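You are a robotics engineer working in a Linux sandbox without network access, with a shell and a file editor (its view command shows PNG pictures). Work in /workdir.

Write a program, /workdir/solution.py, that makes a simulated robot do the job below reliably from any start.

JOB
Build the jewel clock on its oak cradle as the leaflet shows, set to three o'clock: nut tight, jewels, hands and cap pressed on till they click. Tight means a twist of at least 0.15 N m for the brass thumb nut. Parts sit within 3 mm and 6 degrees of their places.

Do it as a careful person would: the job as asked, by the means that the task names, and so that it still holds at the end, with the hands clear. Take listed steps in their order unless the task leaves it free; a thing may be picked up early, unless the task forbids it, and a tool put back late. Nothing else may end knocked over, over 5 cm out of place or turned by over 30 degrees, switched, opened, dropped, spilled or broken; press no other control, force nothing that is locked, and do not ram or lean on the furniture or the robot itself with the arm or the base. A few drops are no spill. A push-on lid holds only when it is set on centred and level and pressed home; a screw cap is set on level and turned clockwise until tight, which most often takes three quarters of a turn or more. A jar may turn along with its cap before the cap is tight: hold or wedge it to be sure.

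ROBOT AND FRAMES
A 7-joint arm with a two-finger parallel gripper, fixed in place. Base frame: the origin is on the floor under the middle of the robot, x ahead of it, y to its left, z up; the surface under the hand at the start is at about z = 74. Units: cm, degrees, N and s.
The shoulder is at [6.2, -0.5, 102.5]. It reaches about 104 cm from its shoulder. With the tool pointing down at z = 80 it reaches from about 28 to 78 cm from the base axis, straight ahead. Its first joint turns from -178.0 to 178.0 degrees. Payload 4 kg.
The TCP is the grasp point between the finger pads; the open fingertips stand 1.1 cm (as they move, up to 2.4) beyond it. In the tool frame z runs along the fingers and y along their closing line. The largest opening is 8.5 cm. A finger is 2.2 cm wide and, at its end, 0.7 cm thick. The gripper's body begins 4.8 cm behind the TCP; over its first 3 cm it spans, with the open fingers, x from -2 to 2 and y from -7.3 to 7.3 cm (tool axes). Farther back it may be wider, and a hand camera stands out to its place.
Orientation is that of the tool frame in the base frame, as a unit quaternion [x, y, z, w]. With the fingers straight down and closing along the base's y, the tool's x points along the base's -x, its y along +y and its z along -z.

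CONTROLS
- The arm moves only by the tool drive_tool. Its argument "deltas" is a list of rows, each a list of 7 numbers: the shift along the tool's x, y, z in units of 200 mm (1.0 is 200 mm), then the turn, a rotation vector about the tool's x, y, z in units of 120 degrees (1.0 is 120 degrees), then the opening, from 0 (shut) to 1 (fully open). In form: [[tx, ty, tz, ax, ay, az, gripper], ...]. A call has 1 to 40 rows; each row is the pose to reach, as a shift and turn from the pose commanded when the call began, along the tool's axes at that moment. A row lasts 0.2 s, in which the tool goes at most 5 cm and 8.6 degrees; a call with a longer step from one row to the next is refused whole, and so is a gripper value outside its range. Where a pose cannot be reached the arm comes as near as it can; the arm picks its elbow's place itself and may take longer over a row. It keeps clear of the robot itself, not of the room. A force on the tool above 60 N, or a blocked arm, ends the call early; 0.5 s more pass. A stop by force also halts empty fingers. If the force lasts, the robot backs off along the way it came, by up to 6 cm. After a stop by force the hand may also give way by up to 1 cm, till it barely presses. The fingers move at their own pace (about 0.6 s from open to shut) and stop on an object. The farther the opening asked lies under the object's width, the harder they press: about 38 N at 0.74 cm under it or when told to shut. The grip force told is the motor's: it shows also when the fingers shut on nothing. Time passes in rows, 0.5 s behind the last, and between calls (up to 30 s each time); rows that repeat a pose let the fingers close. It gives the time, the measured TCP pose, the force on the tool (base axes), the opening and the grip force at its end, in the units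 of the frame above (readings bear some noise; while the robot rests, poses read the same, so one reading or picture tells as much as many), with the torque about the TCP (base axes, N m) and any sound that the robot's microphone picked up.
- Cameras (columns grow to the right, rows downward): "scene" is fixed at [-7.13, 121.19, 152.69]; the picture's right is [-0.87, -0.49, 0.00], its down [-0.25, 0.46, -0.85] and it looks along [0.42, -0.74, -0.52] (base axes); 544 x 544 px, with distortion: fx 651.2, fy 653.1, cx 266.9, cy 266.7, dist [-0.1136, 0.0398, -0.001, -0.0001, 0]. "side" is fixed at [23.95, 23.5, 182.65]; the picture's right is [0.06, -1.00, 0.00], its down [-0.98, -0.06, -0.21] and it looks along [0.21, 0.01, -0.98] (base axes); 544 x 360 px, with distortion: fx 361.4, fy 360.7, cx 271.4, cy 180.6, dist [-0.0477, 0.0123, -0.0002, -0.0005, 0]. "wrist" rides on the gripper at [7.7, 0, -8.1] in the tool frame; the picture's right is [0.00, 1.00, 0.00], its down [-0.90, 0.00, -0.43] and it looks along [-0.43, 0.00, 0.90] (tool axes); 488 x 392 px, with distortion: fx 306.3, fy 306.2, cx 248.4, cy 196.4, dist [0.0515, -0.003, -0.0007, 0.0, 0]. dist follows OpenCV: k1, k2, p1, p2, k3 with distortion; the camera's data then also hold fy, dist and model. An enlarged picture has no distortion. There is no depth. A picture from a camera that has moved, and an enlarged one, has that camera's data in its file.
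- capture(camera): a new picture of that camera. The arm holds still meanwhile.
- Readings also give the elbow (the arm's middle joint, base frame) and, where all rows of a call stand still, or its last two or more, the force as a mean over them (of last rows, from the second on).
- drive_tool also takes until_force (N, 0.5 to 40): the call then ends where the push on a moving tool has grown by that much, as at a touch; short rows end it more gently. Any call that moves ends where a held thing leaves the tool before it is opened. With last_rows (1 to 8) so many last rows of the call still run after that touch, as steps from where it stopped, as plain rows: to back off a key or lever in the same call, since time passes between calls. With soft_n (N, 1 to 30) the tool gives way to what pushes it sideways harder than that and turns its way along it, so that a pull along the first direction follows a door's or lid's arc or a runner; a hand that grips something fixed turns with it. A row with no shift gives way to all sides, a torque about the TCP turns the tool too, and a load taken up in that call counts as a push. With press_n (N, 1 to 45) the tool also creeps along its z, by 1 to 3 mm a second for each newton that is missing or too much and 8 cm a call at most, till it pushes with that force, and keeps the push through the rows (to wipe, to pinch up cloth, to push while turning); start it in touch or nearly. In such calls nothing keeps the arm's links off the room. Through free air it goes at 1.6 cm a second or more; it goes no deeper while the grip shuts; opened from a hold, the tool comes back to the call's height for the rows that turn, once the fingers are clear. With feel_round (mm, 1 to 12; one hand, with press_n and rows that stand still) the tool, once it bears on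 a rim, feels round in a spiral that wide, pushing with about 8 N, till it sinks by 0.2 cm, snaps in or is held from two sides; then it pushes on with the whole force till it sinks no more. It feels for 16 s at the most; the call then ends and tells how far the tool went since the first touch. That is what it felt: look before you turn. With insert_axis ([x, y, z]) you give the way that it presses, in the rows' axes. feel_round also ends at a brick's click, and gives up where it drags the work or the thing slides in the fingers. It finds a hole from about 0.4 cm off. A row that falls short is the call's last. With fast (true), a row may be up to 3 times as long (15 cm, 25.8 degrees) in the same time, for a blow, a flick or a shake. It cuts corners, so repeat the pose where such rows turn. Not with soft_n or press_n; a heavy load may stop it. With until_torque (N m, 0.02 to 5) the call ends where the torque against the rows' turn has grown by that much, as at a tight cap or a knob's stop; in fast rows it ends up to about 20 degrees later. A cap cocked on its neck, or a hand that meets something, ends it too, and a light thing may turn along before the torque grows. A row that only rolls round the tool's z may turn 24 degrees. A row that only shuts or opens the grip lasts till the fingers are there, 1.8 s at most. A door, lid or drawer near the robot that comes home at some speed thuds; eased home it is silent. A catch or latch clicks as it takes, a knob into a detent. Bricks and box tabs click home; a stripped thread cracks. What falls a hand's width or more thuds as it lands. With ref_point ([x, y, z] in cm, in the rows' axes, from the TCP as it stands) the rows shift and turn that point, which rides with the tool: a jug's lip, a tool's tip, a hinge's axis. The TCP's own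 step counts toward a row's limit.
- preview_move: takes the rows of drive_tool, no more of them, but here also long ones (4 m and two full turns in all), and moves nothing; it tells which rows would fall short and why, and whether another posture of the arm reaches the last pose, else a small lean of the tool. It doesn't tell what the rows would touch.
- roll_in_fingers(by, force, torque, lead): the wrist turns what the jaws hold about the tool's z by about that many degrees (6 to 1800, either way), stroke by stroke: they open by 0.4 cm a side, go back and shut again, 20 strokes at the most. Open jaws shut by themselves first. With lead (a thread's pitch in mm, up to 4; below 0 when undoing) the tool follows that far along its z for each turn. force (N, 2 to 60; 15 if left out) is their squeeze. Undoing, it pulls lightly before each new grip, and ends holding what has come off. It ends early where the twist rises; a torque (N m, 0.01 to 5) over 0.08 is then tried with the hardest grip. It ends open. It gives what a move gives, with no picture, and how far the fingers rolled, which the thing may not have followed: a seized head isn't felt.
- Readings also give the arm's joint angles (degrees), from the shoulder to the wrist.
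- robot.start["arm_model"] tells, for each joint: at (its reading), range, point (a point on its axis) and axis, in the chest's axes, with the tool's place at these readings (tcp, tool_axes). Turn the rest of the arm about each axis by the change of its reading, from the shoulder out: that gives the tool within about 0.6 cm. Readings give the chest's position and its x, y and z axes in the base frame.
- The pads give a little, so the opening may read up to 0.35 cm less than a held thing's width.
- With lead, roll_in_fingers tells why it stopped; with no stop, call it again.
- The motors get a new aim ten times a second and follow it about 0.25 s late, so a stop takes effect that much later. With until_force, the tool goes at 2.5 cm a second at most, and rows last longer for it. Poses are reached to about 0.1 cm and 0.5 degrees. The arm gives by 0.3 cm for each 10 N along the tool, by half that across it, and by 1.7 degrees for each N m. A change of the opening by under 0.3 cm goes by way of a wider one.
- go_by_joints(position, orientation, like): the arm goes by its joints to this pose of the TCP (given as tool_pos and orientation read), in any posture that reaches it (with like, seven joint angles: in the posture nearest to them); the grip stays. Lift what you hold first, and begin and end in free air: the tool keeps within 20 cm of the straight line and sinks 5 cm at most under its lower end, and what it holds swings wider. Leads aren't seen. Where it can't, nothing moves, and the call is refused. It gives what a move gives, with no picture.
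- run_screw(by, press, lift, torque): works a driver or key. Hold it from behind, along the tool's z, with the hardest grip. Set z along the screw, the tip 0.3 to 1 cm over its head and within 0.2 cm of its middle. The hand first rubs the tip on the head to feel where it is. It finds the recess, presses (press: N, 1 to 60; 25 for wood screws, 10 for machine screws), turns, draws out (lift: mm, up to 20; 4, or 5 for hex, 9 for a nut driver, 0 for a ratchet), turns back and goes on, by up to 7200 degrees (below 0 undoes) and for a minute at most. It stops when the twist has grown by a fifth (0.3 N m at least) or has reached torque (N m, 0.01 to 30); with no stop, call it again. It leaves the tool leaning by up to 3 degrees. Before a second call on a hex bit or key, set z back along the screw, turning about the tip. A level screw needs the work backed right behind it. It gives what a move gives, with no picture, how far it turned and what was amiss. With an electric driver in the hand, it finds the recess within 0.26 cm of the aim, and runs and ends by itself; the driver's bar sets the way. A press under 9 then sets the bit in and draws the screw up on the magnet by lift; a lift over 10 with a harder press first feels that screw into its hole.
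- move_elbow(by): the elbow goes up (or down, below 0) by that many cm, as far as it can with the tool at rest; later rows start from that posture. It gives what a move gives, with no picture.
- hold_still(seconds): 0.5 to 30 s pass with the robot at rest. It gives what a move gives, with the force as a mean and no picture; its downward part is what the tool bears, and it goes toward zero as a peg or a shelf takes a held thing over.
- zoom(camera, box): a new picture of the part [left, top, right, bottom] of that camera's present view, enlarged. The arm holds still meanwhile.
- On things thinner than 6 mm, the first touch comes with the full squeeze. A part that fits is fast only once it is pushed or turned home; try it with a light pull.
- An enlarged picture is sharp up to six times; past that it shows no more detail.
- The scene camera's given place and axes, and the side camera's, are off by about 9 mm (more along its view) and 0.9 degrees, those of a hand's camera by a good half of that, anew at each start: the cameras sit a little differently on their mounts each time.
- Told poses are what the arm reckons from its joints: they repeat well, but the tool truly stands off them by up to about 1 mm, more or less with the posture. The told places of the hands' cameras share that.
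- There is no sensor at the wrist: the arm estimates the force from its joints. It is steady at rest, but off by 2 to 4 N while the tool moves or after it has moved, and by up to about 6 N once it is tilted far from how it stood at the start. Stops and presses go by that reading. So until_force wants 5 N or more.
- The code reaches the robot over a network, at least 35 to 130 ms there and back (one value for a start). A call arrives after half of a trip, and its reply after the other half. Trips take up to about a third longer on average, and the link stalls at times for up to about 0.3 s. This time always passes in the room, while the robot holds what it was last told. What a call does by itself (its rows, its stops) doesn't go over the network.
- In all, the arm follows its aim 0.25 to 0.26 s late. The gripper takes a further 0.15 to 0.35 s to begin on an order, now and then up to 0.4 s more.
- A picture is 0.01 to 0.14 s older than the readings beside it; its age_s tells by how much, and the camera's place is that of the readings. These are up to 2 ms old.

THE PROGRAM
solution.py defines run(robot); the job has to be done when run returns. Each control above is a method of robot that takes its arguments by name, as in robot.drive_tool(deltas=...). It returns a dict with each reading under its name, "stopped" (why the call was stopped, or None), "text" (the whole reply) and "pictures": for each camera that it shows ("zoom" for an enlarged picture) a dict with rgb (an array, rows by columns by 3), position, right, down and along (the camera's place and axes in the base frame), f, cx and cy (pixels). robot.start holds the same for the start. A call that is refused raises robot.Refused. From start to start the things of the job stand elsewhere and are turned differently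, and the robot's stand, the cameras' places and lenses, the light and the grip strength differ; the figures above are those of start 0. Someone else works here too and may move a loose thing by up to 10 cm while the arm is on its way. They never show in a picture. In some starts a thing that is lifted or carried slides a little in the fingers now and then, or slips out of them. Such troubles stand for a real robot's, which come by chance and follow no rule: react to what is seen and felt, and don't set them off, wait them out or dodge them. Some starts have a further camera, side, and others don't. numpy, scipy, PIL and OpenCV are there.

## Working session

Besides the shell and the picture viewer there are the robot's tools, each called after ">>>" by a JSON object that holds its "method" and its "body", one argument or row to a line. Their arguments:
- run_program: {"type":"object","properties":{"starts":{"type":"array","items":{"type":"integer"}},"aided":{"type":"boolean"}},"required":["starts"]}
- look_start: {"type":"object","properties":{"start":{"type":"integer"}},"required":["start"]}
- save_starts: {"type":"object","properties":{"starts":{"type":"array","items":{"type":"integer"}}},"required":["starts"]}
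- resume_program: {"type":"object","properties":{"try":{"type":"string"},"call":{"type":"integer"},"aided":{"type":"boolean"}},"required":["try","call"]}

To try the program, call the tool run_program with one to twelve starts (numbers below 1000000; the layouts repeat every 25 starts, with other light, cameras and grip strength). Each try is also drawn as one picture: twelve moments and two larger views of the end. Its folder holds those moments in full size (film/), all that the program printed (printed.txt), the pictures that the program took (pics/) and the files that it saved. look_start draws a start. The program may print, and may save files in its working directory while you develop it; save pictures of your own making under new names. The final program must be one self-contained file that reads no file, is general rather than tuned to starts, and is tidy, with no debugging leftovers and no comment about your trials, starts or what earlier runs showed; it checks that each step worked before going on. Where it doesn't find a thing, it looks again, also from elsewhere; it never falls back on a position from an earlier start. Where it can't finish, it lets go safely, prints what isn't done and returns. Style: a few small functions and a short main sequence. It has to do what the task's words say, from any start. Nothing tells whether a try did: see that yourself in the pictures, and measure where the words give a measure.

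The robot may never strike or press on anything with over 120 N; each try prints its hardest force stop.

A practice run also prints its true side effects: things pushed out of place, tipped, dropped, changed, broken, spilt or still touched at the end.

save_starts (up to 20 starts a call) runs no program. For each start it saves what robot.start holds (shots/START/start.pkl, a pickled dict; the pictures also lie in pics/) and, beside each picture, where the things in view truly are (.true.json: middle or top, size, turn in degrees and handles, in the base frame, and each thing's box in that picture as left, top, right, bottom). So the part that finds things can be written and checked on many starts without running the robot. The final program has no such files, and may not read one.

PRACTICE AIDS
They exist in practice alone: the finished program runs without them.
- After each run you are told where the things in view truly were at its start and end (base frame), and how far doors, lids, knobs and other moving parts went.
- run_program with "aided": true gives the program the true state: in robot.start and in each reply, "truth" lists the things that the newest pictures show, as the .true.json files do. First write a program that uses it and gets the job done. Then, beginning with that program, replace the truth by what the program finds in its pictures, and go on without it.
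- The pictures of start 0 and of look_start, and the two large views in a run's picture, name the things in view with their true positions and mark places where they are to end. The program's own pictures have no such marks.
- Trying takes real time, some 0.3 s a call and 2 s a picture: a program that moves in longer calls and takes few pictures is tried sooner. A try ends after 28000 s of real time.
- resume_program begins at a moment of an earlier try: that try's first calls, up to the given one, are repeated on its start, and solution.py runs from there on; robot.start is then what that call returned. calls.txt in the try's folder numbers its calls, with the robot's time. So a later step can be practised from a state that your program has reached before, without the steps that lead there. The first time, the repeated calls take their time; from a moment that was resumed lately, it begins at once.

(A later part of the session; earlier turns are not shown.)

```bash
cd /workdir && wc -l src/*.py && cat mk.sh && cat x2.py && cat src/a_geo.py src/b_models.py
```

```text
  118 src/a_geo.py
   42 src/b_models.py
  127 src/c_vision.py
  119 src/d_arm.py
   71 src/e_setup.py
   89 src/f_survey.py
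   48 src/g_parts.py
  119 src/h_bench.py
  121 src/i_grasp.py
   62 src/z_dev.py
  916 total
#!/bin/bash
# dev build: all of src + an experiment file; with RUN CALL also the checkpoint to resume from
cat src/[a-y]_*.py src/z_dev.py > lib.py; cp lib.py solution.py
python3 - "$2" "$3" >> solution.py <<'PY'
import sys,pickle,base64
if sys.argv[1]:
    S=pickle.load(open(f'runs/{sys.argv[1]}/log.pkl','rb'))[1]; n=int(sys.argv[2])
    print('BLOB =',repr(base64.b64encode(pickle.dumps((n,S['ck'][n])))))
else: print('BLOB = None')
PY
cat $1 >> solution.py; python3 -c "import ast;ast.parse(open('solution.py').read())"; date
def attempt(bench, part):
    arm = bench.arm; TAG[0] = part.name
    T = find(bench, part); G = plan_fitting(bench, part, T)
    held = pick(bench, part, T, G)
    bench.survey.forget(apply(T, part.middle), part.radius + 0.6 if part.kind != 'hand' else 1.5)
    seat = bench.seat(part)
    tool = tool_at(seat, part, inv(held)); seat = tool @ held
    hang = max(0, apply(tool, 2.4 * Z)[2] - seat[2, 3])
    bench.travel(nudged(tool, (part.entry + 0.8) * Z), hang=hang)
    view = arm.picture(apply(seat, (part.entry + 0.8) * Z), min(part.radius + 1.5, 6))
    held = in_hand(view, part, held)
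    if part.shape is MOVEMENT:
        C, share = track(view, POCKET, [bench.cradle], 0.3, SLIDE); trace('pocket', share, rel(C, bench.cradle))
    EXTRA.update(held=held, seat=seat)
    checkpoint(bench, 'hover ' + part.name)
    tool = seat @ inv(held)
    arm.move(nudged(tool, (part.entry + 0.3) * Z))
    arm.move(nudged(tool, -0.3 * Z), step=0.25, until_force=8); say(arm, 'in')
    view = arm.picture(apply(seat, 0 * Z), min(part.radius + 1.5, 6)); trace('depth', rel(view.tool @ held, seat)); in_hand(view, part, held)
    return view.tool @ held, seat

def run(robot):
    try:
        bench = restore(robot, BLOB) if BLOB else Bench(Arm(Proxy(robot)))
        arm = bench.arm
        checkpoint(bench, 'start')
        for part in PARTS[:5]:
            if part not in bench.todo: continue
            T, seat = attempt(bench, part)
            checkpoint(bench, 'touch ' + part.name)
            if T[2, 3] - seat[2, 3] > 0.5:
                arm.drive([arm.at] * 3, press_n=10, feel_round=3, insert_axis=(-arm.at[2, :3]).tolist()); say(arm, 'feel')
                view = arm.picture(apply(seat, 0 * Z), min(part.radius + 1.5, 6)); trace('depth', rel(view.tool @ EXTRA['held'], seat))
            arm.grip(part.width + SLACK); bench.todo.remove(part)
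            arm.move(bench.aloft(arm.at))
            views = []
            for aside in (-5, 5):
                arm.move(arm.viewpoint(seat[:3, 3], 24, aside=aside)); views.append(arm.picture(seat[:3, 3], min(part.radius + 2, 10)))
            S = shown(views, part.shape, best_fit(views, part.shape, search(views, part.shape, [seat], 0.4, 1.0), LEVEL)); trace('seated', rel(S, bench.cradle), support(views, part.shape, S))
            if part.shape is MOVEMENT: bench.shaft = nudged(bench.cradle, (S - bench.cradle)[:3, 3] * (1, 1, 0))
            checkpoint(bench, 'done ' + part.name)
    except Exception: traceback.print_exc()
    dump()
from dataclasses import dataclass

import cv2
import numpy as np
from scipy.optimize import least_squares
from scipy.spatial import ConvexHull, cKDTree
from scipy.spatial.transform import Rotation

# ---------------------------------------------------------------- poses

X, Y, Z = np.eye(3)


def pose(at=(0, 0, 0), turn=(0, 0, 0)):
    """4x4 pose from a place (cm) and a rotation vector (degrees)."""
    T = np.eye(4)
    T[:3, :3] = Rotation.from_rotvec(np.array(turn, float), degrees=True).as_matrix()
    T[:3, 3] = at
    return T


def turn_of(T):
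    return Rotation.from_matrix(T[:3, :3]).as_rotvec(degrees=True)


def inv(T):
    return np.linalg.inv(T)


def apply(T, points):
    return np.asarray(points, float) @ T[:3, :3].T + T[:3, 3]


def nudged(T, shift=(0, 0, 0), turn=(0, 0, 0)):
    """T turned about its own origin and shifted, both along the base's axes."""
    out = pose(turn=turn) @ T
    out[:3, 3] = T[:3, 3] + shift
    return out


def norm(v):
    return np.linalg.norm(v, axis=-1)


def unit(v):
    return v / (norm(v)[..., None] + 1e-12)


def wrap(angle):
    return (angle + 180) % 360 - 180


def bearing(v):
    return np.degrees(np.arctan2(v[1], v[0]))


def toward(angle):
    return np.array([np.cos(np.radians(angle)), np.sin(np.radians(angle)), 0])


def swing(a, b):
    """The shortest rotation vector that takes direction a to direction b."""
    axis = np.cross(a, b)
    return unit(axis) * np.degrees(np.arctan2(norm(axis), np.dot(a, b)))


# ---------------------------------------------------------------- shapes

def lathe(*profile, at=(0, 0), sides=24):
    """Rings of a round, convex piece from (radius, height) pairs."""
    circle = np.array([toward(360 * k / sides) for k in range(sides)])
    return np.array([circle * r + (*at, z) for r, z in profile])


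def prism(corners, *heights):
    return np.array([[(x, y, z) for x, y in corners] for z in heights], float)


def block(x0, x1, y0, y1, *heights):
    return prism([(x0, y0), (x1, y0), (x1, y1), (x0, y1)], *heights)


class Shape:
    """Convex pieces, each a stack of rings; a piece of one ring is a drawn line, such as a hole's rim."""

    def __init__(self, *pieces, step=0.15):
        self.hulls = [np.unique(ConvexHull(p.reshape(-1, 3)).equations.round(5), axis=0)
                      for p in pieces if len(p) > 1]
        self.corners = np.concatenate([p.reshape(-1, 3) for p in pieces])
        rows = []
        for piece in pieces:
            for ring in piece:
                rows += [(a, b, 0 * Z, 0 * Z) for a, b in zip(ring, np.roll(ring, -1, 0))]
            for low, high in zip(piece, piece[1:]):
                normal = np.cross(np.roll(low, -1, 0) - low, high - low) * (len(low) > 12)
                rows += zip(low, high, normal, np.roll(normal, 1, 0))
        samples = []
        for a, b, left, right in rows:
            n = max(1, round(norm(b - a) / step))
            samples += [(a + (b - a) * (k + 0.5) / n, (b - a) / n, left, right) for k in range(n)]
        self.points, self.spans, self.left, self.right = np.array(samples).transpose(1, 0, 2)

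    def hides(self, points, eye, margin=-0.005):
        """Which points are hidden from the eye, all in the shape's own frame."""
        hidden = np.zeros(len(points), bool)
        for planes in self.hulls:
            start = points @ planes[:, :3].T + planes[:, 3] - margin
            rate = (eye - points) @ planes[:, :3].T + 1e-12
            cross = -start / rate
            hidden |= np.where(rate < 0, cross, 0).max(1).clip(0) < np.where(rate > 0, cross, 1).min(1)
        return hidden

    def edges(self, eye):
        """Points on the creases and outlines seen from the eye, and the piece of edge that each stands for."""
        sight = eye - self.points
        keep = (self.left * sight).sum(1) * (self.right * sight).sum(1) <= 0
        keep[keep] = ~self.hides(self.points[keep], eye)
        return self.points[keep], self.spans[keep]


# ---------------------------------------------------------------- the kit (cm; x is twelve o'clock)

NOTCHED = [(-2.86, -2.86), (2.86, -2.86), (2.86, -0.9), (4.65, -0.9), (4.65, 0.9), (2.86, 0.9), (2.86, 2.86), (-2.86, 2.86)]
POCKET = Shape(prism(NOTCHED, 0))
CRADLE = Shape(prism(NOTCHED, 0), block(-9.2, 11.2, -9.2, 9.2, 0), step=0.4)
BOARD_Z, BENCH_Z = -2.6, -3.5  # from the cradle's top

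SOCKETS = [7.07 * toward(-30 * hour) + 0.6 * Z for hour in range(12)]
SHAFT = [lathe((0.4, 1.5), (0.4, 4.58), (0.3, 4.7), sides=16), lathe((0.275, 4.7), (0.275, 5.7), sides=16),
         lathe((0.19, 5.7), (0.19, 6.6), sides=16), lathe((0.12, 6.6), (0.12, 7.15), sides=16)]
MOVEMENT = Shape(block(-2.8, 2.8, -2.8, 2.8, 0, 1.5), *SHAFT, lathe((0.76, 0.45), at=(3.66, 0)),
                 lathe((0.4, 0.45), at=(3.66, 0)), step=0.3)
FACE = Shape(lathe((8.97, 0.55), sides=72), lathe((2.2, 0.6), (2.2, 1.5), (2.1, 1.6)), lathe((0.45, 1.6)),
             block(8.95, 10.75, -1, 1, 0.55),
             *[lathe((r, 1.0), at=c[:2]) for c in SOCKETS for r in (1.1, 1.27)], step=0.4)
RING = Shape(lathe((1.2, 0), (1.2, 0.4)), lathe((0.5, 0)), lathe((0.5, 0.4)))
WASHER = Shape(lathe((1.4, 0), (1.4, 0.4)), lathe((0.5, 0)), lathe((0.5, 0.4)))
NUT = Shape(lathe((1.19, 0), (1.19, 0.8)), lathe((0.5, 0)), lathe((0.5, 0.8)))
JEWEL = Shape(lathe((0.87, 0), (0.985, 0.15), (0.985, 1.24), (0.59, 1.7)))
CAP = Shape(lathe((0.68, 0), (0.68, 0.55), (0.68, 0.95), (0.35, 1.27)))


def clock_hand(hole, widest, half_width, length):
    blade = [(0.7, -0.23), (widest, -half_width), (length, 0), (widest, half_width), (0.7, 0.23)]
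    return Shape(lathe((0.8, 0), (0.8, 0.85)), lathe((hole, 0)), lathe((hole, 0.85)), prism(blade, 0.07))


HOUR = clock_hand(0.36, 2.8, 0.63, 4.6)
MINUTE = clock_hand(0.27, 4.1, 0.44, 6.7)


def fingertip(width):
    """How far the fingertips stand beyond the TCP at this opening."""
    return np.sqrt(32.7 - (width / 2 - 0.55) ** 2) - 3.29


def fingers(width):
    tip, y = fingertip(width), width / 2
    parts = [(1.15, y - 0.03, y + 0.8, tip + 0.05), (1.2, y + 0.7, y + 1.7, tip - 1.5), (1.9, y - 0.03, y + 4, tip - 3.6)]
    return Shape(*[block(-x, x, s * near, s * far, -6, end) for x, near, far, end in parts for s in (1, -1)], step=9)
```

```bash
cd /workdir && cat src/c_vision.py src/d_arm.py
```

```text
# ---------------------------------------------------------------- fitting shapes to pictures

def camera_pose(picture):
    axes = np.c_[picture["right"], picture["down"], picture["along"]]
    return pose(picture["position"], Rotation.from_matrix(axes).as_rotvec(degrees=True))


class View:
    """A picture of the hand's camera, with the camera's and the tool's pose."""

    def __init__(self, picture, mount, fix, width):
        self.rgb, self.f, self.centre = picture["rgb"], picture["f"], np.array([picture["cx"], picture["cy"]])
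        self.size = np.array(self.rgb.shape[1::-1])
        self.told = camera_pose(picture)
        self.camera, self.tool = self.told @ fix, self.told @ inv(mount)
        self.covers = [(fingers(width), self.tool)]
        self.lab = cv2.GaussianBlur(cv2.cvtColor(self.rgb.astype(np.float32) / 255, cv2.COLOR_RGB2Lab), (0, 0), 1.0)
        gx, gy = (cv2.Sobel(self.lab, cv2.CV_32F, d, 1 - d, scale=1 / 8) for d in (1, 0))
        self.faint = 0.35 + 2 * float(np.median(norm(gx)))
        slopes = [norm(gx * np.float32(np.cos(a)) + gy * np.float32(np.sin(a))) for a in np.arange(8) * np.pi / 8]
        maps = []
        for k in range(8):
            crisp = (slopes[k] - np.maximum(0.6 * slopes[k - 4], cv2.GaussianBlur(slopes[k], (0, 0), 4))).clip(0)
            maps.append(cv2.blur(cv2.dilate(crisp / (crisp + self.faint), np.ones((3, 3))), (3, 3))[::2, ::2] - 0.25)
        self.maps = np.array(maps)

    def project(self, points):
        q = apply(inv(self.camera), points)
        return q[..., :2] / q[..., 2:] * self.f + self.centre

    def on_plane(self, pixels, z):
        rays = np.insert((np.array(pixels, float) - self.centre) / self.f, 2, 1, axis=-1) @ self.camera[:3, :3].T
        return self.camera[:3, 3] + rays * (z - self.camera[2, 3]) / rays[..., 2:]

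    def sees(self, points, margin=3):
        pixels = self.project(points)
        seen = ((pixels > margin) & (pixels < self.size - margin)).all(1)
        for shape, T in self.covers:
            seen &= ~shape.hides(apply(inv(T), points), apply(inv(T), self.camera[:3, 3]))
        return seen

    def outline(self, shape, T):
        """The shape's visible edges: points, pixels, normals and lengths in the picture."""
        points, spans = shape.edges(apply(inv(T), self.camera[:3, 3]))
        points, spans = apply(T, points), spans @ T[:3, :3].T
        seen = self.sees(points)
        points, pixels = points[seen], self.project(points[seen])
        along = self.project(points + spans[seen]) - pixels
        crowd = cKDTree(pixels).query_ball_point(pixels, 2.0, return_length=True)
        return points, pixels, unit(along)[:, ::-1] * (1, -1), norm(along) / crowd

    def match(self, shape, T, reach):
        """For each edge point, the offset to the best edge within reach pixels, and that edge's strength."""
        points, pixels, normals, lengths = self.outline(shape, T)
        if not len(points):
            return points, pixels, normals, lengths, lengths, lengths
        steps = np.arange(-reach - 1.5, reach + 1.6, 0.5)
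        spots = (pixels[:, None] + normals[:, None] * steps[:, None]).astype(np.float32)
        profile = cv2.remap(self.lab, spots[..., 0], spots[..., 1], cv2.INTER_LINEAR, borderMode=cv2.BORDER_REPLICATE)
        slope = norm(profile[:, 4:] - profile[:, :-4]) / 2
        before, here, after, steps = slope[:, :-2], slope[:, 1:-1], slope[:, 2:], steps[3:-3]
        strength = (here >= before) * (here >= after) * here ** 2 / (here ** 2 + self.faint ** 2 * 2)
        best = np.arange(len(points)), (strength * np.exp(-0.5 * (steps / reach) ** 2)).argmax(1)
        fine = (before[best] - after[best]) / (before[best] - 2 * here[best] + after[best] - 1e-6) / 4
        return points, pixels, normals, lengths, steps[best[1]] + fine.clip(-0.25, 0.25), strength[best]

    def votes(self, shape, T, reach):
        """How well the outline lies on edges, for each shift in the picture (in steps of two pixels)."""
        _, pixels, normals, lengths = self.outline(shape, T)
        if getattr(self, "reach", None) != reach:
            padded = np.pad(self.maps, ((0, 0), (reach, reach), (reach, reach)))
            self.reach, self.windows = reach, np.lib.stride_tricks.sliding_window_view(padded, (2 * reach + 1,) * 2, (1, 2))
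        bins = np.round(np.arctan2(normals[:, 1], normals[:, 0]) * 8 / np.pi).astype(int) % 8
        u, v = np.round(pixels / 2).astype(int).T
        return np.tensordot(lengths.astype(np.float32), self.windows[bins, v, u], 1)


def search(views, shape, guesses, span, rise=0.0):
    """Shifts each guess (all near one place) by up to span sideways and rise upward onto the edges; best first."""
    at = apply(guesses[0], shape.corners.mean(0))
    step = 2.5 * norm(at - views[0].camera[:3, 3]) / views[0].f
    flat, tall = np.arange(-int(span / step), int(span / step) + 1) * step, np.arange(-int(rise / step / 2), int(rise / step / 2) + 1) * step * 2
    shifts = np.stack(np.meshgrid(flat, flat, tall), -1).reshape(-1, 3)
    moves = [np.round((v.project(at + shifts) - v.project(at)) / 2).astype(int) for v in views]
    reaches = [abs(m).max() for m in moves]
    found = []
    for T in guesses:
        total = sum(v.votes(shape, T, r)[m[:, 1] + r, m[:, 0] + r] for v, m, r in zip(views, moves, reaches))
        found.append((total.max(), nudged(T, shifts[total.argmax()])))
    return [T for _, T in sorted(found, key=lambda f: -f[0])]


def refine(views, shape, start, hold=(0, 0, 0, 0, 0, 0), reaches=(5, 4, 3, 2, 2)):
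    """Least-squares fit of a pose to the edges; hold ties its shift (cm) and turn (degrees) to the start."""
    T, prior = start, np.diag((np.array(hold) + (1, 1, 1, 0.1, 0.1, 0.1)) ** 2)
    for reach in reaches:
        slopes, offsets, strengths = [], [], []
        for view in views:
            points, pixels, normals, lengths, offset, strength = view.match(shape, T, reach)
            slope = np.stack([((view.project(points + 0.01 * axis) - pixels) * normals).sum(1) * 100 for axis in (X, Y, Z)], 1)
            slopes.append(np.c_[slope, np.radians(np.cross(points - T[:3, 3], slope))])
            offsets.append(offset)
            strengths.append(strength * lengths / 6)
        A, offset, strength = (np.concatenate(v) for v in (slopes, offsets, strengths))
        gone, step = np.r_[T[:3, 3] - start[:3, 3], turn_of(T @ inv(start))], np.zeros(6)
        for _ in range(4):
            weight = strength / (1 + ((offset - A @ step) / (0.4 * reach)) ** 2)
            step = np.linalg.solve(A.T * weight @ A + prior, A.T * weight @ offset - prior @ gone)
        T = nudged(T, step[:3], step[3:])
    return T


def support(views, shape, T):
    """The share of the outline that lies on edges, and the evidence for the pose in pixels of edge."""
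    length, offset, strength = (np.concatenate(v) for v in zip(*[view.match(shape, T, 3)[3:] for view in views]))
    met = (length * strength * np.exp(-0.5 * (offset / 1.3) ** 2)).sum()
    return met / (length.sum() + 1e-9), met - 0.3 * length.sum()


def best_fit(views, shape, guesses, hold=(0, 0, 0, 0, 0, 0)):
    return max((refine(views, shape, T, hold) for T in guesses), key=lambda T: support(views, shape, T)[1])


LEVEL = (0, 0, 0, 99, 99, 0)
SLIDE = (0, 0, 999, 99, 99, 0)


# ---------------------------------------------------------------- the arm

class Trouble(Exception):
    """A step did not work."""


SHOULDER = np.array([6.0, 0.0, 102.5])
UPPER_ARM, FOREARM, WRIST_TO_TCP, FULL_OPENING = 42.1, 31.4, 31.0, 8.5


def azimuth(point):
    return bearing(point - SHOULDER)


def pointing(at, heading, lean=0.0):
    """A downward tool pose with the camera on the side of heading and the fingers leaning that way."""
    return pose(at, heading * Z) @ pose(turn=-lean * Y) @ pose(turn=180 * X)


def tilt_and_heading(T):
    """The tool's tilt from straight down, and its heading counted from the direction away from the robot."""
    tilt = swing(-Z, T[:3, 2])
    return tilt, wrap(bearing(apply(pose(turn=-tilt), T[:3, 0])) - azimuth(T[:3, 3]))


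def reachable(T):
    """Whether the arm gets to this pose, elbow up, with room to its joint limits."""
    line = apply(T, -WRIST_TO_TCP * Z) - SHOULDER
    length = norm(line)
    if not 28 < length < 72.3 or abs(tilt_and_heading(T)[1]) > 160:
        return False
    along = (length ** 2 + UPPER_ARM ** 2 - FOREARM ** 2) / (2 * length)
    elbow = unit(line) * along + unit(np.cross(line, np.cross(Z, line))) * np.sqrt(UPPER_ARM ** 2 - along ** 2)
    return norm(swing(unit(line - elbow), T[:3, 2])) < 108


class Arm:
    def __init__(self, robot):
        self.robot, self.reply, self.opening, self.settled = robot, robot.start, FULL_OPENING, 0
        self.at = self.reading()
        self.mount, self.fix = inv(self.at) @ camera_pose(robot.start["pictures"]["wrist"]), np.eye(4)

    def reading(self):
        return pose(self.reply["tool_pos"], Rotation.from_quat(self.reply["orientation"]).as_rotvec(degrees=True))

    @property
    def width(self):
        return self.reply["grip_width"]

    def note(self, reply, meant=None):
        """Keeps track of the commanded pose: readings are noisy, so in free air they only trim it."""
        self.reply = reply
        told = self.reading()
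        if meant is None or reply["stopped"] or norm(told[:3, 3] - meant[:3, 3]) > 0.3 or norm(turn_of(told @ inv(meant))) > 1.2:
            self.at, self.settled = told, 0
        else:
            self.settled += 1
            gain = max(0.15, 1 / self.settled)
            self.at = nudged(meant, gain * (told[:3, 3] - meant[:3, 3]), gain * turn_of(told @ inv(meant)))
        return reply

    def drive(self, poses, **options):
        steps = [inv(self.at) @ T for T in poses]
        rows = [[*map(float, S[:3, 3] / 20), *map(float, turn_of(S) / 120), float(self.opening / FULL_OPENING)] for S in steps]
        return self.note(self.robot.drive_tool(deltas=rows, **options), None if "press_n" in options else poses[-1])

    def move(self, *goals, step=4.6, **options):
        """Straight lines through the goals; the hand turns the way that keeps the wrist off its limit."""
        poses, start = [], self.at
        for goal in goals:
            (tilt0, heading0), (tilt1, heading1) = tilt_and_heading(start), tilt_and_heading(goal)
            heading0 += azimuth(start[:3, 3])
            heading1 += azimuth(start[:3, 3]) + wrap(azimuth(goal[:3, 3]) - azimuth(start[:3, 3]))
            line = goal[:3, 3] - start[:3, 3]
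            count = int(max(norm(line) / step, np.hypot(heading1 - heading0, norm(tilt1 - tilt0)) / 7.0)) + 1
            poses += [nudged(pointing(start[:3, 3] + k * line, heading0 + k * (heading1 - heading0)), turn=tilt0 + k * (tilt1 - tilt0))
                      for k in np.arange(1, count + 1) / count]
            start = goal
        while poses:
            turned = [k for k, T in enumerate(poses[:40]) if norm(turn_of(inv(self.at) @ T)) > 165]
            count = turned[0] if turned else 40
            if self.drive(poses[:count], **options)["stopped"]:
                break
            poses = poses[count:]
        return self.reply

    def grip(self, opening):
        self.opening = opening
        return self.drive([self.at] * 2)

    def unwind(self, goal):
        """Goes by the joints to the plain elbow-up posture."""
        like = [azimuth(goal[:3, 3]), 20, 0, 85, 0, 70, tilt_and_heading(goal)[1]]
        self.note(self.robot.go_by_joints(position=goal[:3, 3].tolist(), like=[float(a) for a in like],
                                          orientation=Rotation.from_matrix(goal[:3, :3]).as_quat().tolist()))

    def picture(self, point=None, half=None):
        """A picture reaching half cm above and below the point, or the whole view."""
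        wrist = self.robot.start["pictures"]["wrist"]
        size = np.array(wrist["rgb"].shape[1::-1], float)
        middle, reach = size / 2, size / 2
        if point is not None:
            q = apply(inv(self.at @ self.mount @ self.fix), point)
            reach = reach * np.clip(half / q[2] * wrist["f"] / reach[1], 1 / 6, 1)
            middle = np.clip(q[:2] / q[2] * wrist["f"] + (wrist["cx"], wrist["cy"]), reach, size - reach)
        reply = self.robot.zoom(camera="wrist", box=[*map(float, middle - reach), *map(float, middle + reach)])
        return View(reply["pictures"]["zoom"], self.mount, self.fix, self.width)

    def viewpoint(self, point, distance, heading=0.0, lean=0.0, aside=0.0, slant=18.0):
        """A pose from which the camera sees the point, slant degrees off the fingers' line and aside cm to one side."""
        sight = distance * np.array([-np.sin(np.radians(slant)), 0, np.cos(np.radians(slant))]) + aside * Y
        for extra in range(0, 50, 5):
            T = nudged(pointing(point, azimuth(point) + heading, lean), turn=-extra * toward(azimuth(point) + 90))
            T = T @ pose(-sight - (self.mount @ self.fix)[:3, 3])
            if reachable(T):
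                return T
        raise Trouble("a place is out of sight")
```

```bash
cd /workdir && cat src/e_setup.py src/f_survey.py src/g_parts.py
```

```text
# ---------------------------------------------------------------- getting to know the bench

def overhead(arm, point, height):
    """A whole picture taken straight down, with the point in its upper part, clear of the fingers."""
    lean = np.degrees(np.arccos(arm.mount[2, 2]))
    inward = min(norm((point - SHOULDER)[:2]) - 0.27 * height, 70)
    spot = np.r_[SHOULDER[:2], point[2] + height] + inward * toward(azimuth(point))
    return pointing(spot, azimuth(point), lean) @ pose(-arm.mount[:3, 3])


def find_cradle(arm):
    """Looks down where the scene camera points, then around there, until the cradle shows."""
    scene, top = arm.robot.start["pictures"]["scene"], 77.5
    middle = scene["position"] + scene["along"] * (top - scene["position"][2]) / scene["along"][2]
    for k, (turn, radius) in enumerate([(5, 60), (30, 60), (-20, 60), (5, 45), (5, 75), (55, 60), (-45, 60)]):
        spot = np.r_[SHOULDER[:2], top] + radius * toward(azimuth(middle) + turn)
        (arm.move if k else arm.unwind)(overhead(arm, spot, 45))
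        view = arm.picture()
        guesses = search([view], CRADLE, [pose(spot, yaw * Z) for yaw in range(0, 360, 3)], 20)
        rough = best_fit([view], CRADLE, guesses[:8], LEVEL)
        if support([view], CRADLE, rough)[0] > 0.45:
            return rough
    raise Trouble("the cradle is not to be seen")


def feel_height(arm, point):
    """Touches a level surface near the point with shut fingers and returns its height."""
    arm.opening = 0
    above = pointing(point + (fingertip(0) + 0.7) * Z, azimuth(point))
    arm.move(nudged(above, 3 * Z), above)
    if not arm.move(nudged(above, -1.3 * Z), step=0.1, until_force=6)["stopped"]:
        raise Trouble("the cradle's top was not felt")
    height = arm.picture().tool[2, 3] - fingertip(0)
    arm.move(nudged(above, 6 * Z))
    return height


def calibrate(arm, cradle):
    """Fits the camera's true seat on the hand and the cradle's pose to views of the pocket from all round."""
    views, matches, mounts = [], [], []
    for distance, heading, lean, aside in [(30, 0, 0, 11), (30, 0, 0, -11), (19, 0, 0, 0), (21, 80, 0, 0),
                                           (21, -80, 0, 0), (23, 0, 22, 0)]:
        arm.move(arm.viewpoint(cradle[:3, 3], distance, heading, lean, aside))
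        view = arm.picture(apply(cradle, 0.8 * X), 6)
        guesses = [nudged(cradle, turn=yaw * Z) for yaw in (-2, 0, 2)]
        seen = best_fit([view], POCKET, search([view], POCKET, guesses, 2.5), LEVEL)
        if support([view], POCKET, seen)[0] > 0.5:
            points, pixels, normals, _, offsets, strengths = view.match(POCKET, seen, 2)
            matches.append((apply(inv(seen), points), pixels + normals * offsets[:, None], normals * strengths[:, None]))
            views.append(view)
            mounts.append(inv(arm.reading()) @ view.told)
    if len(views) < 5:
        raise Trouble("the cradle's pocket does not show clearly")

    def misses(x):
        for view in views:
            view.camera = view.told @ pose(x[:3], x[3:6])
        T = nudged(cradle, x[6:9], x[9] * Z)
        return np.concatenate([((v.project(apply(T, p)) - at) * n).sum(1) for v, (p, at, n) in zip(views, matches)])

    mean = np.mean(mounts, 0)
    arm.mount = pose(mean[:3, 3], turn_of(mean))
    x = least_squares(misses, np.zeros(10), loss="soft_l1").x
    trace("calibrated", x, np.std(misses(x)))
    rise = feel_height(arm, apply(nudged(cradle, x[6:9], x[9] * Z), -6 * X)) - cradle[2, 3]
    x = np.insert(least_squares(lambda x: misses(np.insert(x, 8, rise)), np.delete(x, 8), loss="soft_l1").x, 8, rise)
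    arm.fix = pose(x[:3], x[3:6])
    trace("calibrated", x, np.std(misses(x)))
    return nudged(cradle, x[6:9], x[9] * Z)


# ---------------------------------------------------------------- the survey: where each kind of part may lie

PER_CM = 6
PLAN = np.stack(np.meshgrid(np.arange(-22, 24, 1 / PER_CM), np.arange(-57, 57, 1 / PER_CM), BOARD_Z + 0.7, indexing="ij"), -1)[:, :, 0]
ON_BOARD = (abs(PLAN[..., 0]) < 14) & (abs(abs(PLAN[..., 1]) - 25) < 13)
WOOD = np.array([0.86, 0.725, 0.51])
HUES = {"red": 33, "orange": 56, "yellow": 89, "green": 140, "blue": -73, "purple": -42}


def blurred(image, cm):
    return cv2.GaussianBlur(image, (0, 0), cm * PER_CM)


def all_round(image, radius):
    """For each spot, the values at twelve places round it, in rising order."""
    image = blurred(image, 0.1 * radius)
    return np.sort([np.roll(image, np.round(toward(a)[:2] * radius * PER_CM).astype(int), (0, 1)) for a in range(0, 360, 30)], 0)


def stands_out(image, radius, around):
    return blurred(image, 0.45 * radius) - all_round(image, around)[-3]


def tint(lab, hue, spread=12):
    return norm(lab[..., 1:]) * np.exp(-0.5 * (wrap(np.degrees(np.arctan2(lab[..., 2], lab[..., 1])) - hue) / spread) ** 2)


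def likenesses(lab):
    """For each kind of part, how much each spot of a plan view looks like it; 1 is a good match."""
    light, colour = lab[..., 0], norm(lab[..., 1:])
    rubber = np.exp(-(norm((lab - np.float32([46, 33, 26])) * np.float32([0.5, 1, 1])) / 17) ** 2)
    return {**{name: stands_out(tint(lab, hue), 1, 1.9) / 45 for name, hue in HUES.items()},
            "cap": stands_out(tint(lab, 5, 15), 0.7, 1.5) / 35,
            "ring": stands_out(rubber, 1.2, 2.1) / 0.7,
            "washer": stands_out(light - 2 * colour, 1.2, 2.2) / 45,
            "nut": np.minimum(stands_out(-light, 0.3, 0.85), blurred(tint(lab, 92, 20), 0.7) - 12) / 25,
            "hand": np.minimum(stands_out(-light, 0.7, 1.6), stands_out(-light - 2 * colour, 0.7, 1.6)) / 35,
            "movement": stands_out(-light - colour, 2.6, 5) / 45,
            "face": all_round(tint(lab, -40, 25), 4.6)[3] / 18}


def plan_view(view, cradle):
    """The picture laid flat on the bench in the cradle's frame, white-balanced on the board, and where it holds."""
    pixels = view.project(apply(cradle, PLAN)).astype(np.float32)
    finger_row = view.project(apply(view.tool, [1.3, 4, 1.3]))[1]
    seen = (pixels > 8).all(-1) & (pixels < (view.size[0] - 8, finger_row - 8)).all(-1)
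    rgb = cv2.remap(view.rgb, pixels[..., 0], pixels[..., 1], cv2.INTER_LINEAR, borderMode=cv2.BORDER_REPLICATE).astype(np.float32)
    rgb *= WOOD / np.median(rgb[ON_BOARD & seen], 0)
    return cv2.cvtColor(rgb.clip(0, 1), cv2.COLOR_RGB2Lab), seen


class Survey:
    """Maps of the likeness to each kind of part over the bench."""

    def __init__(self, arm, cradle):
        self.arm, self.cradle, self.maps, self.rounds = arm, cradle, {}, 0
        x, y = PLAN[..., 0], PLAN[..., 1]
        self.open = (x > -20.5) & ((x < 20.5) | (abs(y) > 25)) & ((y < 42) | (x < 0)) & ((abs(x - 1) > 10.5) | (abs(y) > 9.5))

    def look(self, spots):
        self.arm.opening = FULL_OPENING
        self.arm.move(nudged(self.arm.at, max(0, self.cradle[2, 3] + 15 - self.arm.at[2, 3]) * Z))
        fresh, covered = {}, False
        for spot in spots:
            self.arm.move(overhead(self.arm, spot, 42))
            lab, seen = plan_view(self.arm.picture(), self.cradle)
            covered = covered | seen
            for kind, likeness in likenesses(lab).items():
                fresh[kind] = np.maximum(fresh.get(kind, 0), likeness * seen * self.open)
        self.maps = {kind: np.where(covered, fresh[kind], self.maps.get(kind, 0)) for kind in fresh}

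    def look_everywhere(self):
        """Each round looks from other places, so that glare and shadows move."""
        shift = 6 * toward(130 * self.rounds) * (self.rounds > 0)
        self.rounds += 1
        self.look([apply(self.cradle, shift + (x, y, BOARD_Z)) for x, y in [(8, 0), (8, 32), (-11, 32), (-11, 0), (-11, -32), (8, -32)]])

    def forget(self, point, radius, kinds=None):
        near = norm((apply(self.cradle, PLAN) - point)[..., :2]) < radius
        for kind in kinds or self.maps:
            self.maps[kind][near] = 0

    def spots(self, kind, least):
        """The likely places of a kind of part, best first."""
        likeness = self.maps[kind]
        peak = (likeness == cv2.dilate(likeness, np.ones((3 * PER_CM + 1,) * 2))) & (likeness > least)
        return apply(self.cradle, PLAN[peak][np.argsort(-likeness[peak])])


# ---------------------------------------------------------------- the parts, in the leaflet's order

@dataclass(eq=False)
class Part:
    name: str
    kind: str          # which map of the survey shows it
    shape: Shape
    seat: np.ndarray   # its place in the cradle's frame
    entry: float       # how far above its seat it comes free
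    width: float       # across the round side that the fingers take
    side: tuple        # from where to where that side reaches, along the part's axis
    keep: float        # the fingers stay above this height of the part while they fit it
    turns: list        # the ways it may lie
    folds: int = 0     # in how many turns about its axis it looks much the same; 0 if the turn is free
    squeeze: float = 0.8

    @property
    def middle(self):
        return np.mean(self.side) * Z

    @property
    def radius(self):
        return norm(self.shape.corners[:, :2]).max()


def turns(yaws, *tilts):
    return [pose(turn=yaw * Z) @ pose(turn=tilt) for tilt in tilts for yaw in yaws]


FLAT = turns([0], 0 * X) + turns(range(0, 180, 15), 90 * Y)
TUMBLED = turns([0], 0 * X, 180 * X) + turns(range(0, 360, 15), 90 * Y)
PROPPED = [tilt @ T for T in turns(range(0, 90, 6), 0 * X) for tilt in turns([0], 0 * X) + turns(range(0, 360, 90), 15 * X)]
STREWN = turns(range(0, 360, 6), 0 * X, -18 * Y, 90 * X, -90 * X)

PARTS = [
    Part("movement", "movement", MOVEMENT, pose(-1.9 * Z), 1.9, 0.8, (2.4, 4.6), 2.4, PROPPED, 4),
    Part("rubber ring", "ring", RING, pose(-0.4 * Z), 5.7, 2.4, (-0.3, 0.4), -0.3, FLAT, squeeze=0.35),
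    Part("face", "face", FACE, pose(), 5.3, 4.4, (0.75, 1.5), 0.75, turns(range(0, 30, 3), 0 * X), 12),
    Part("washer", "washer", WASHER, pose(1.6 * Z), 3.7, 2.8, (-0.3, 0.4), -0.3, FLAT),
    Part("nut", "nut", NUT, pose(2.0 * Z), 3.3, 2.4, (0, 0.8), 0.1, FLAT),
    *[Part(f"{colour} jewel at {hour or 12}", colour, JEWEL, pose(SOCKETS[hour]), 0.4, 1.97, (0.15, 1.24), 0.55, TUMBLED)
      for hour, colour in enumerate(2 * list(HUES))],
    Part("hour hand", "hand", HOUR, pose(2.9 * Z, -90 * Z), 2.4, 1.6, (0.1, 0.85), 0.2, STREWN, 1),
    Part("minute hand", "hand", MINUTE, pose(3.8 * Z), 1.5, 1.6, (0.1, 0.85), 0.2, STREWN, 1),
    Part("cap", "cap", CAP, pose(4.7 * Z), 0.6, 1.36, (0, 0.95), 0.15, TUMBLED),
]
```

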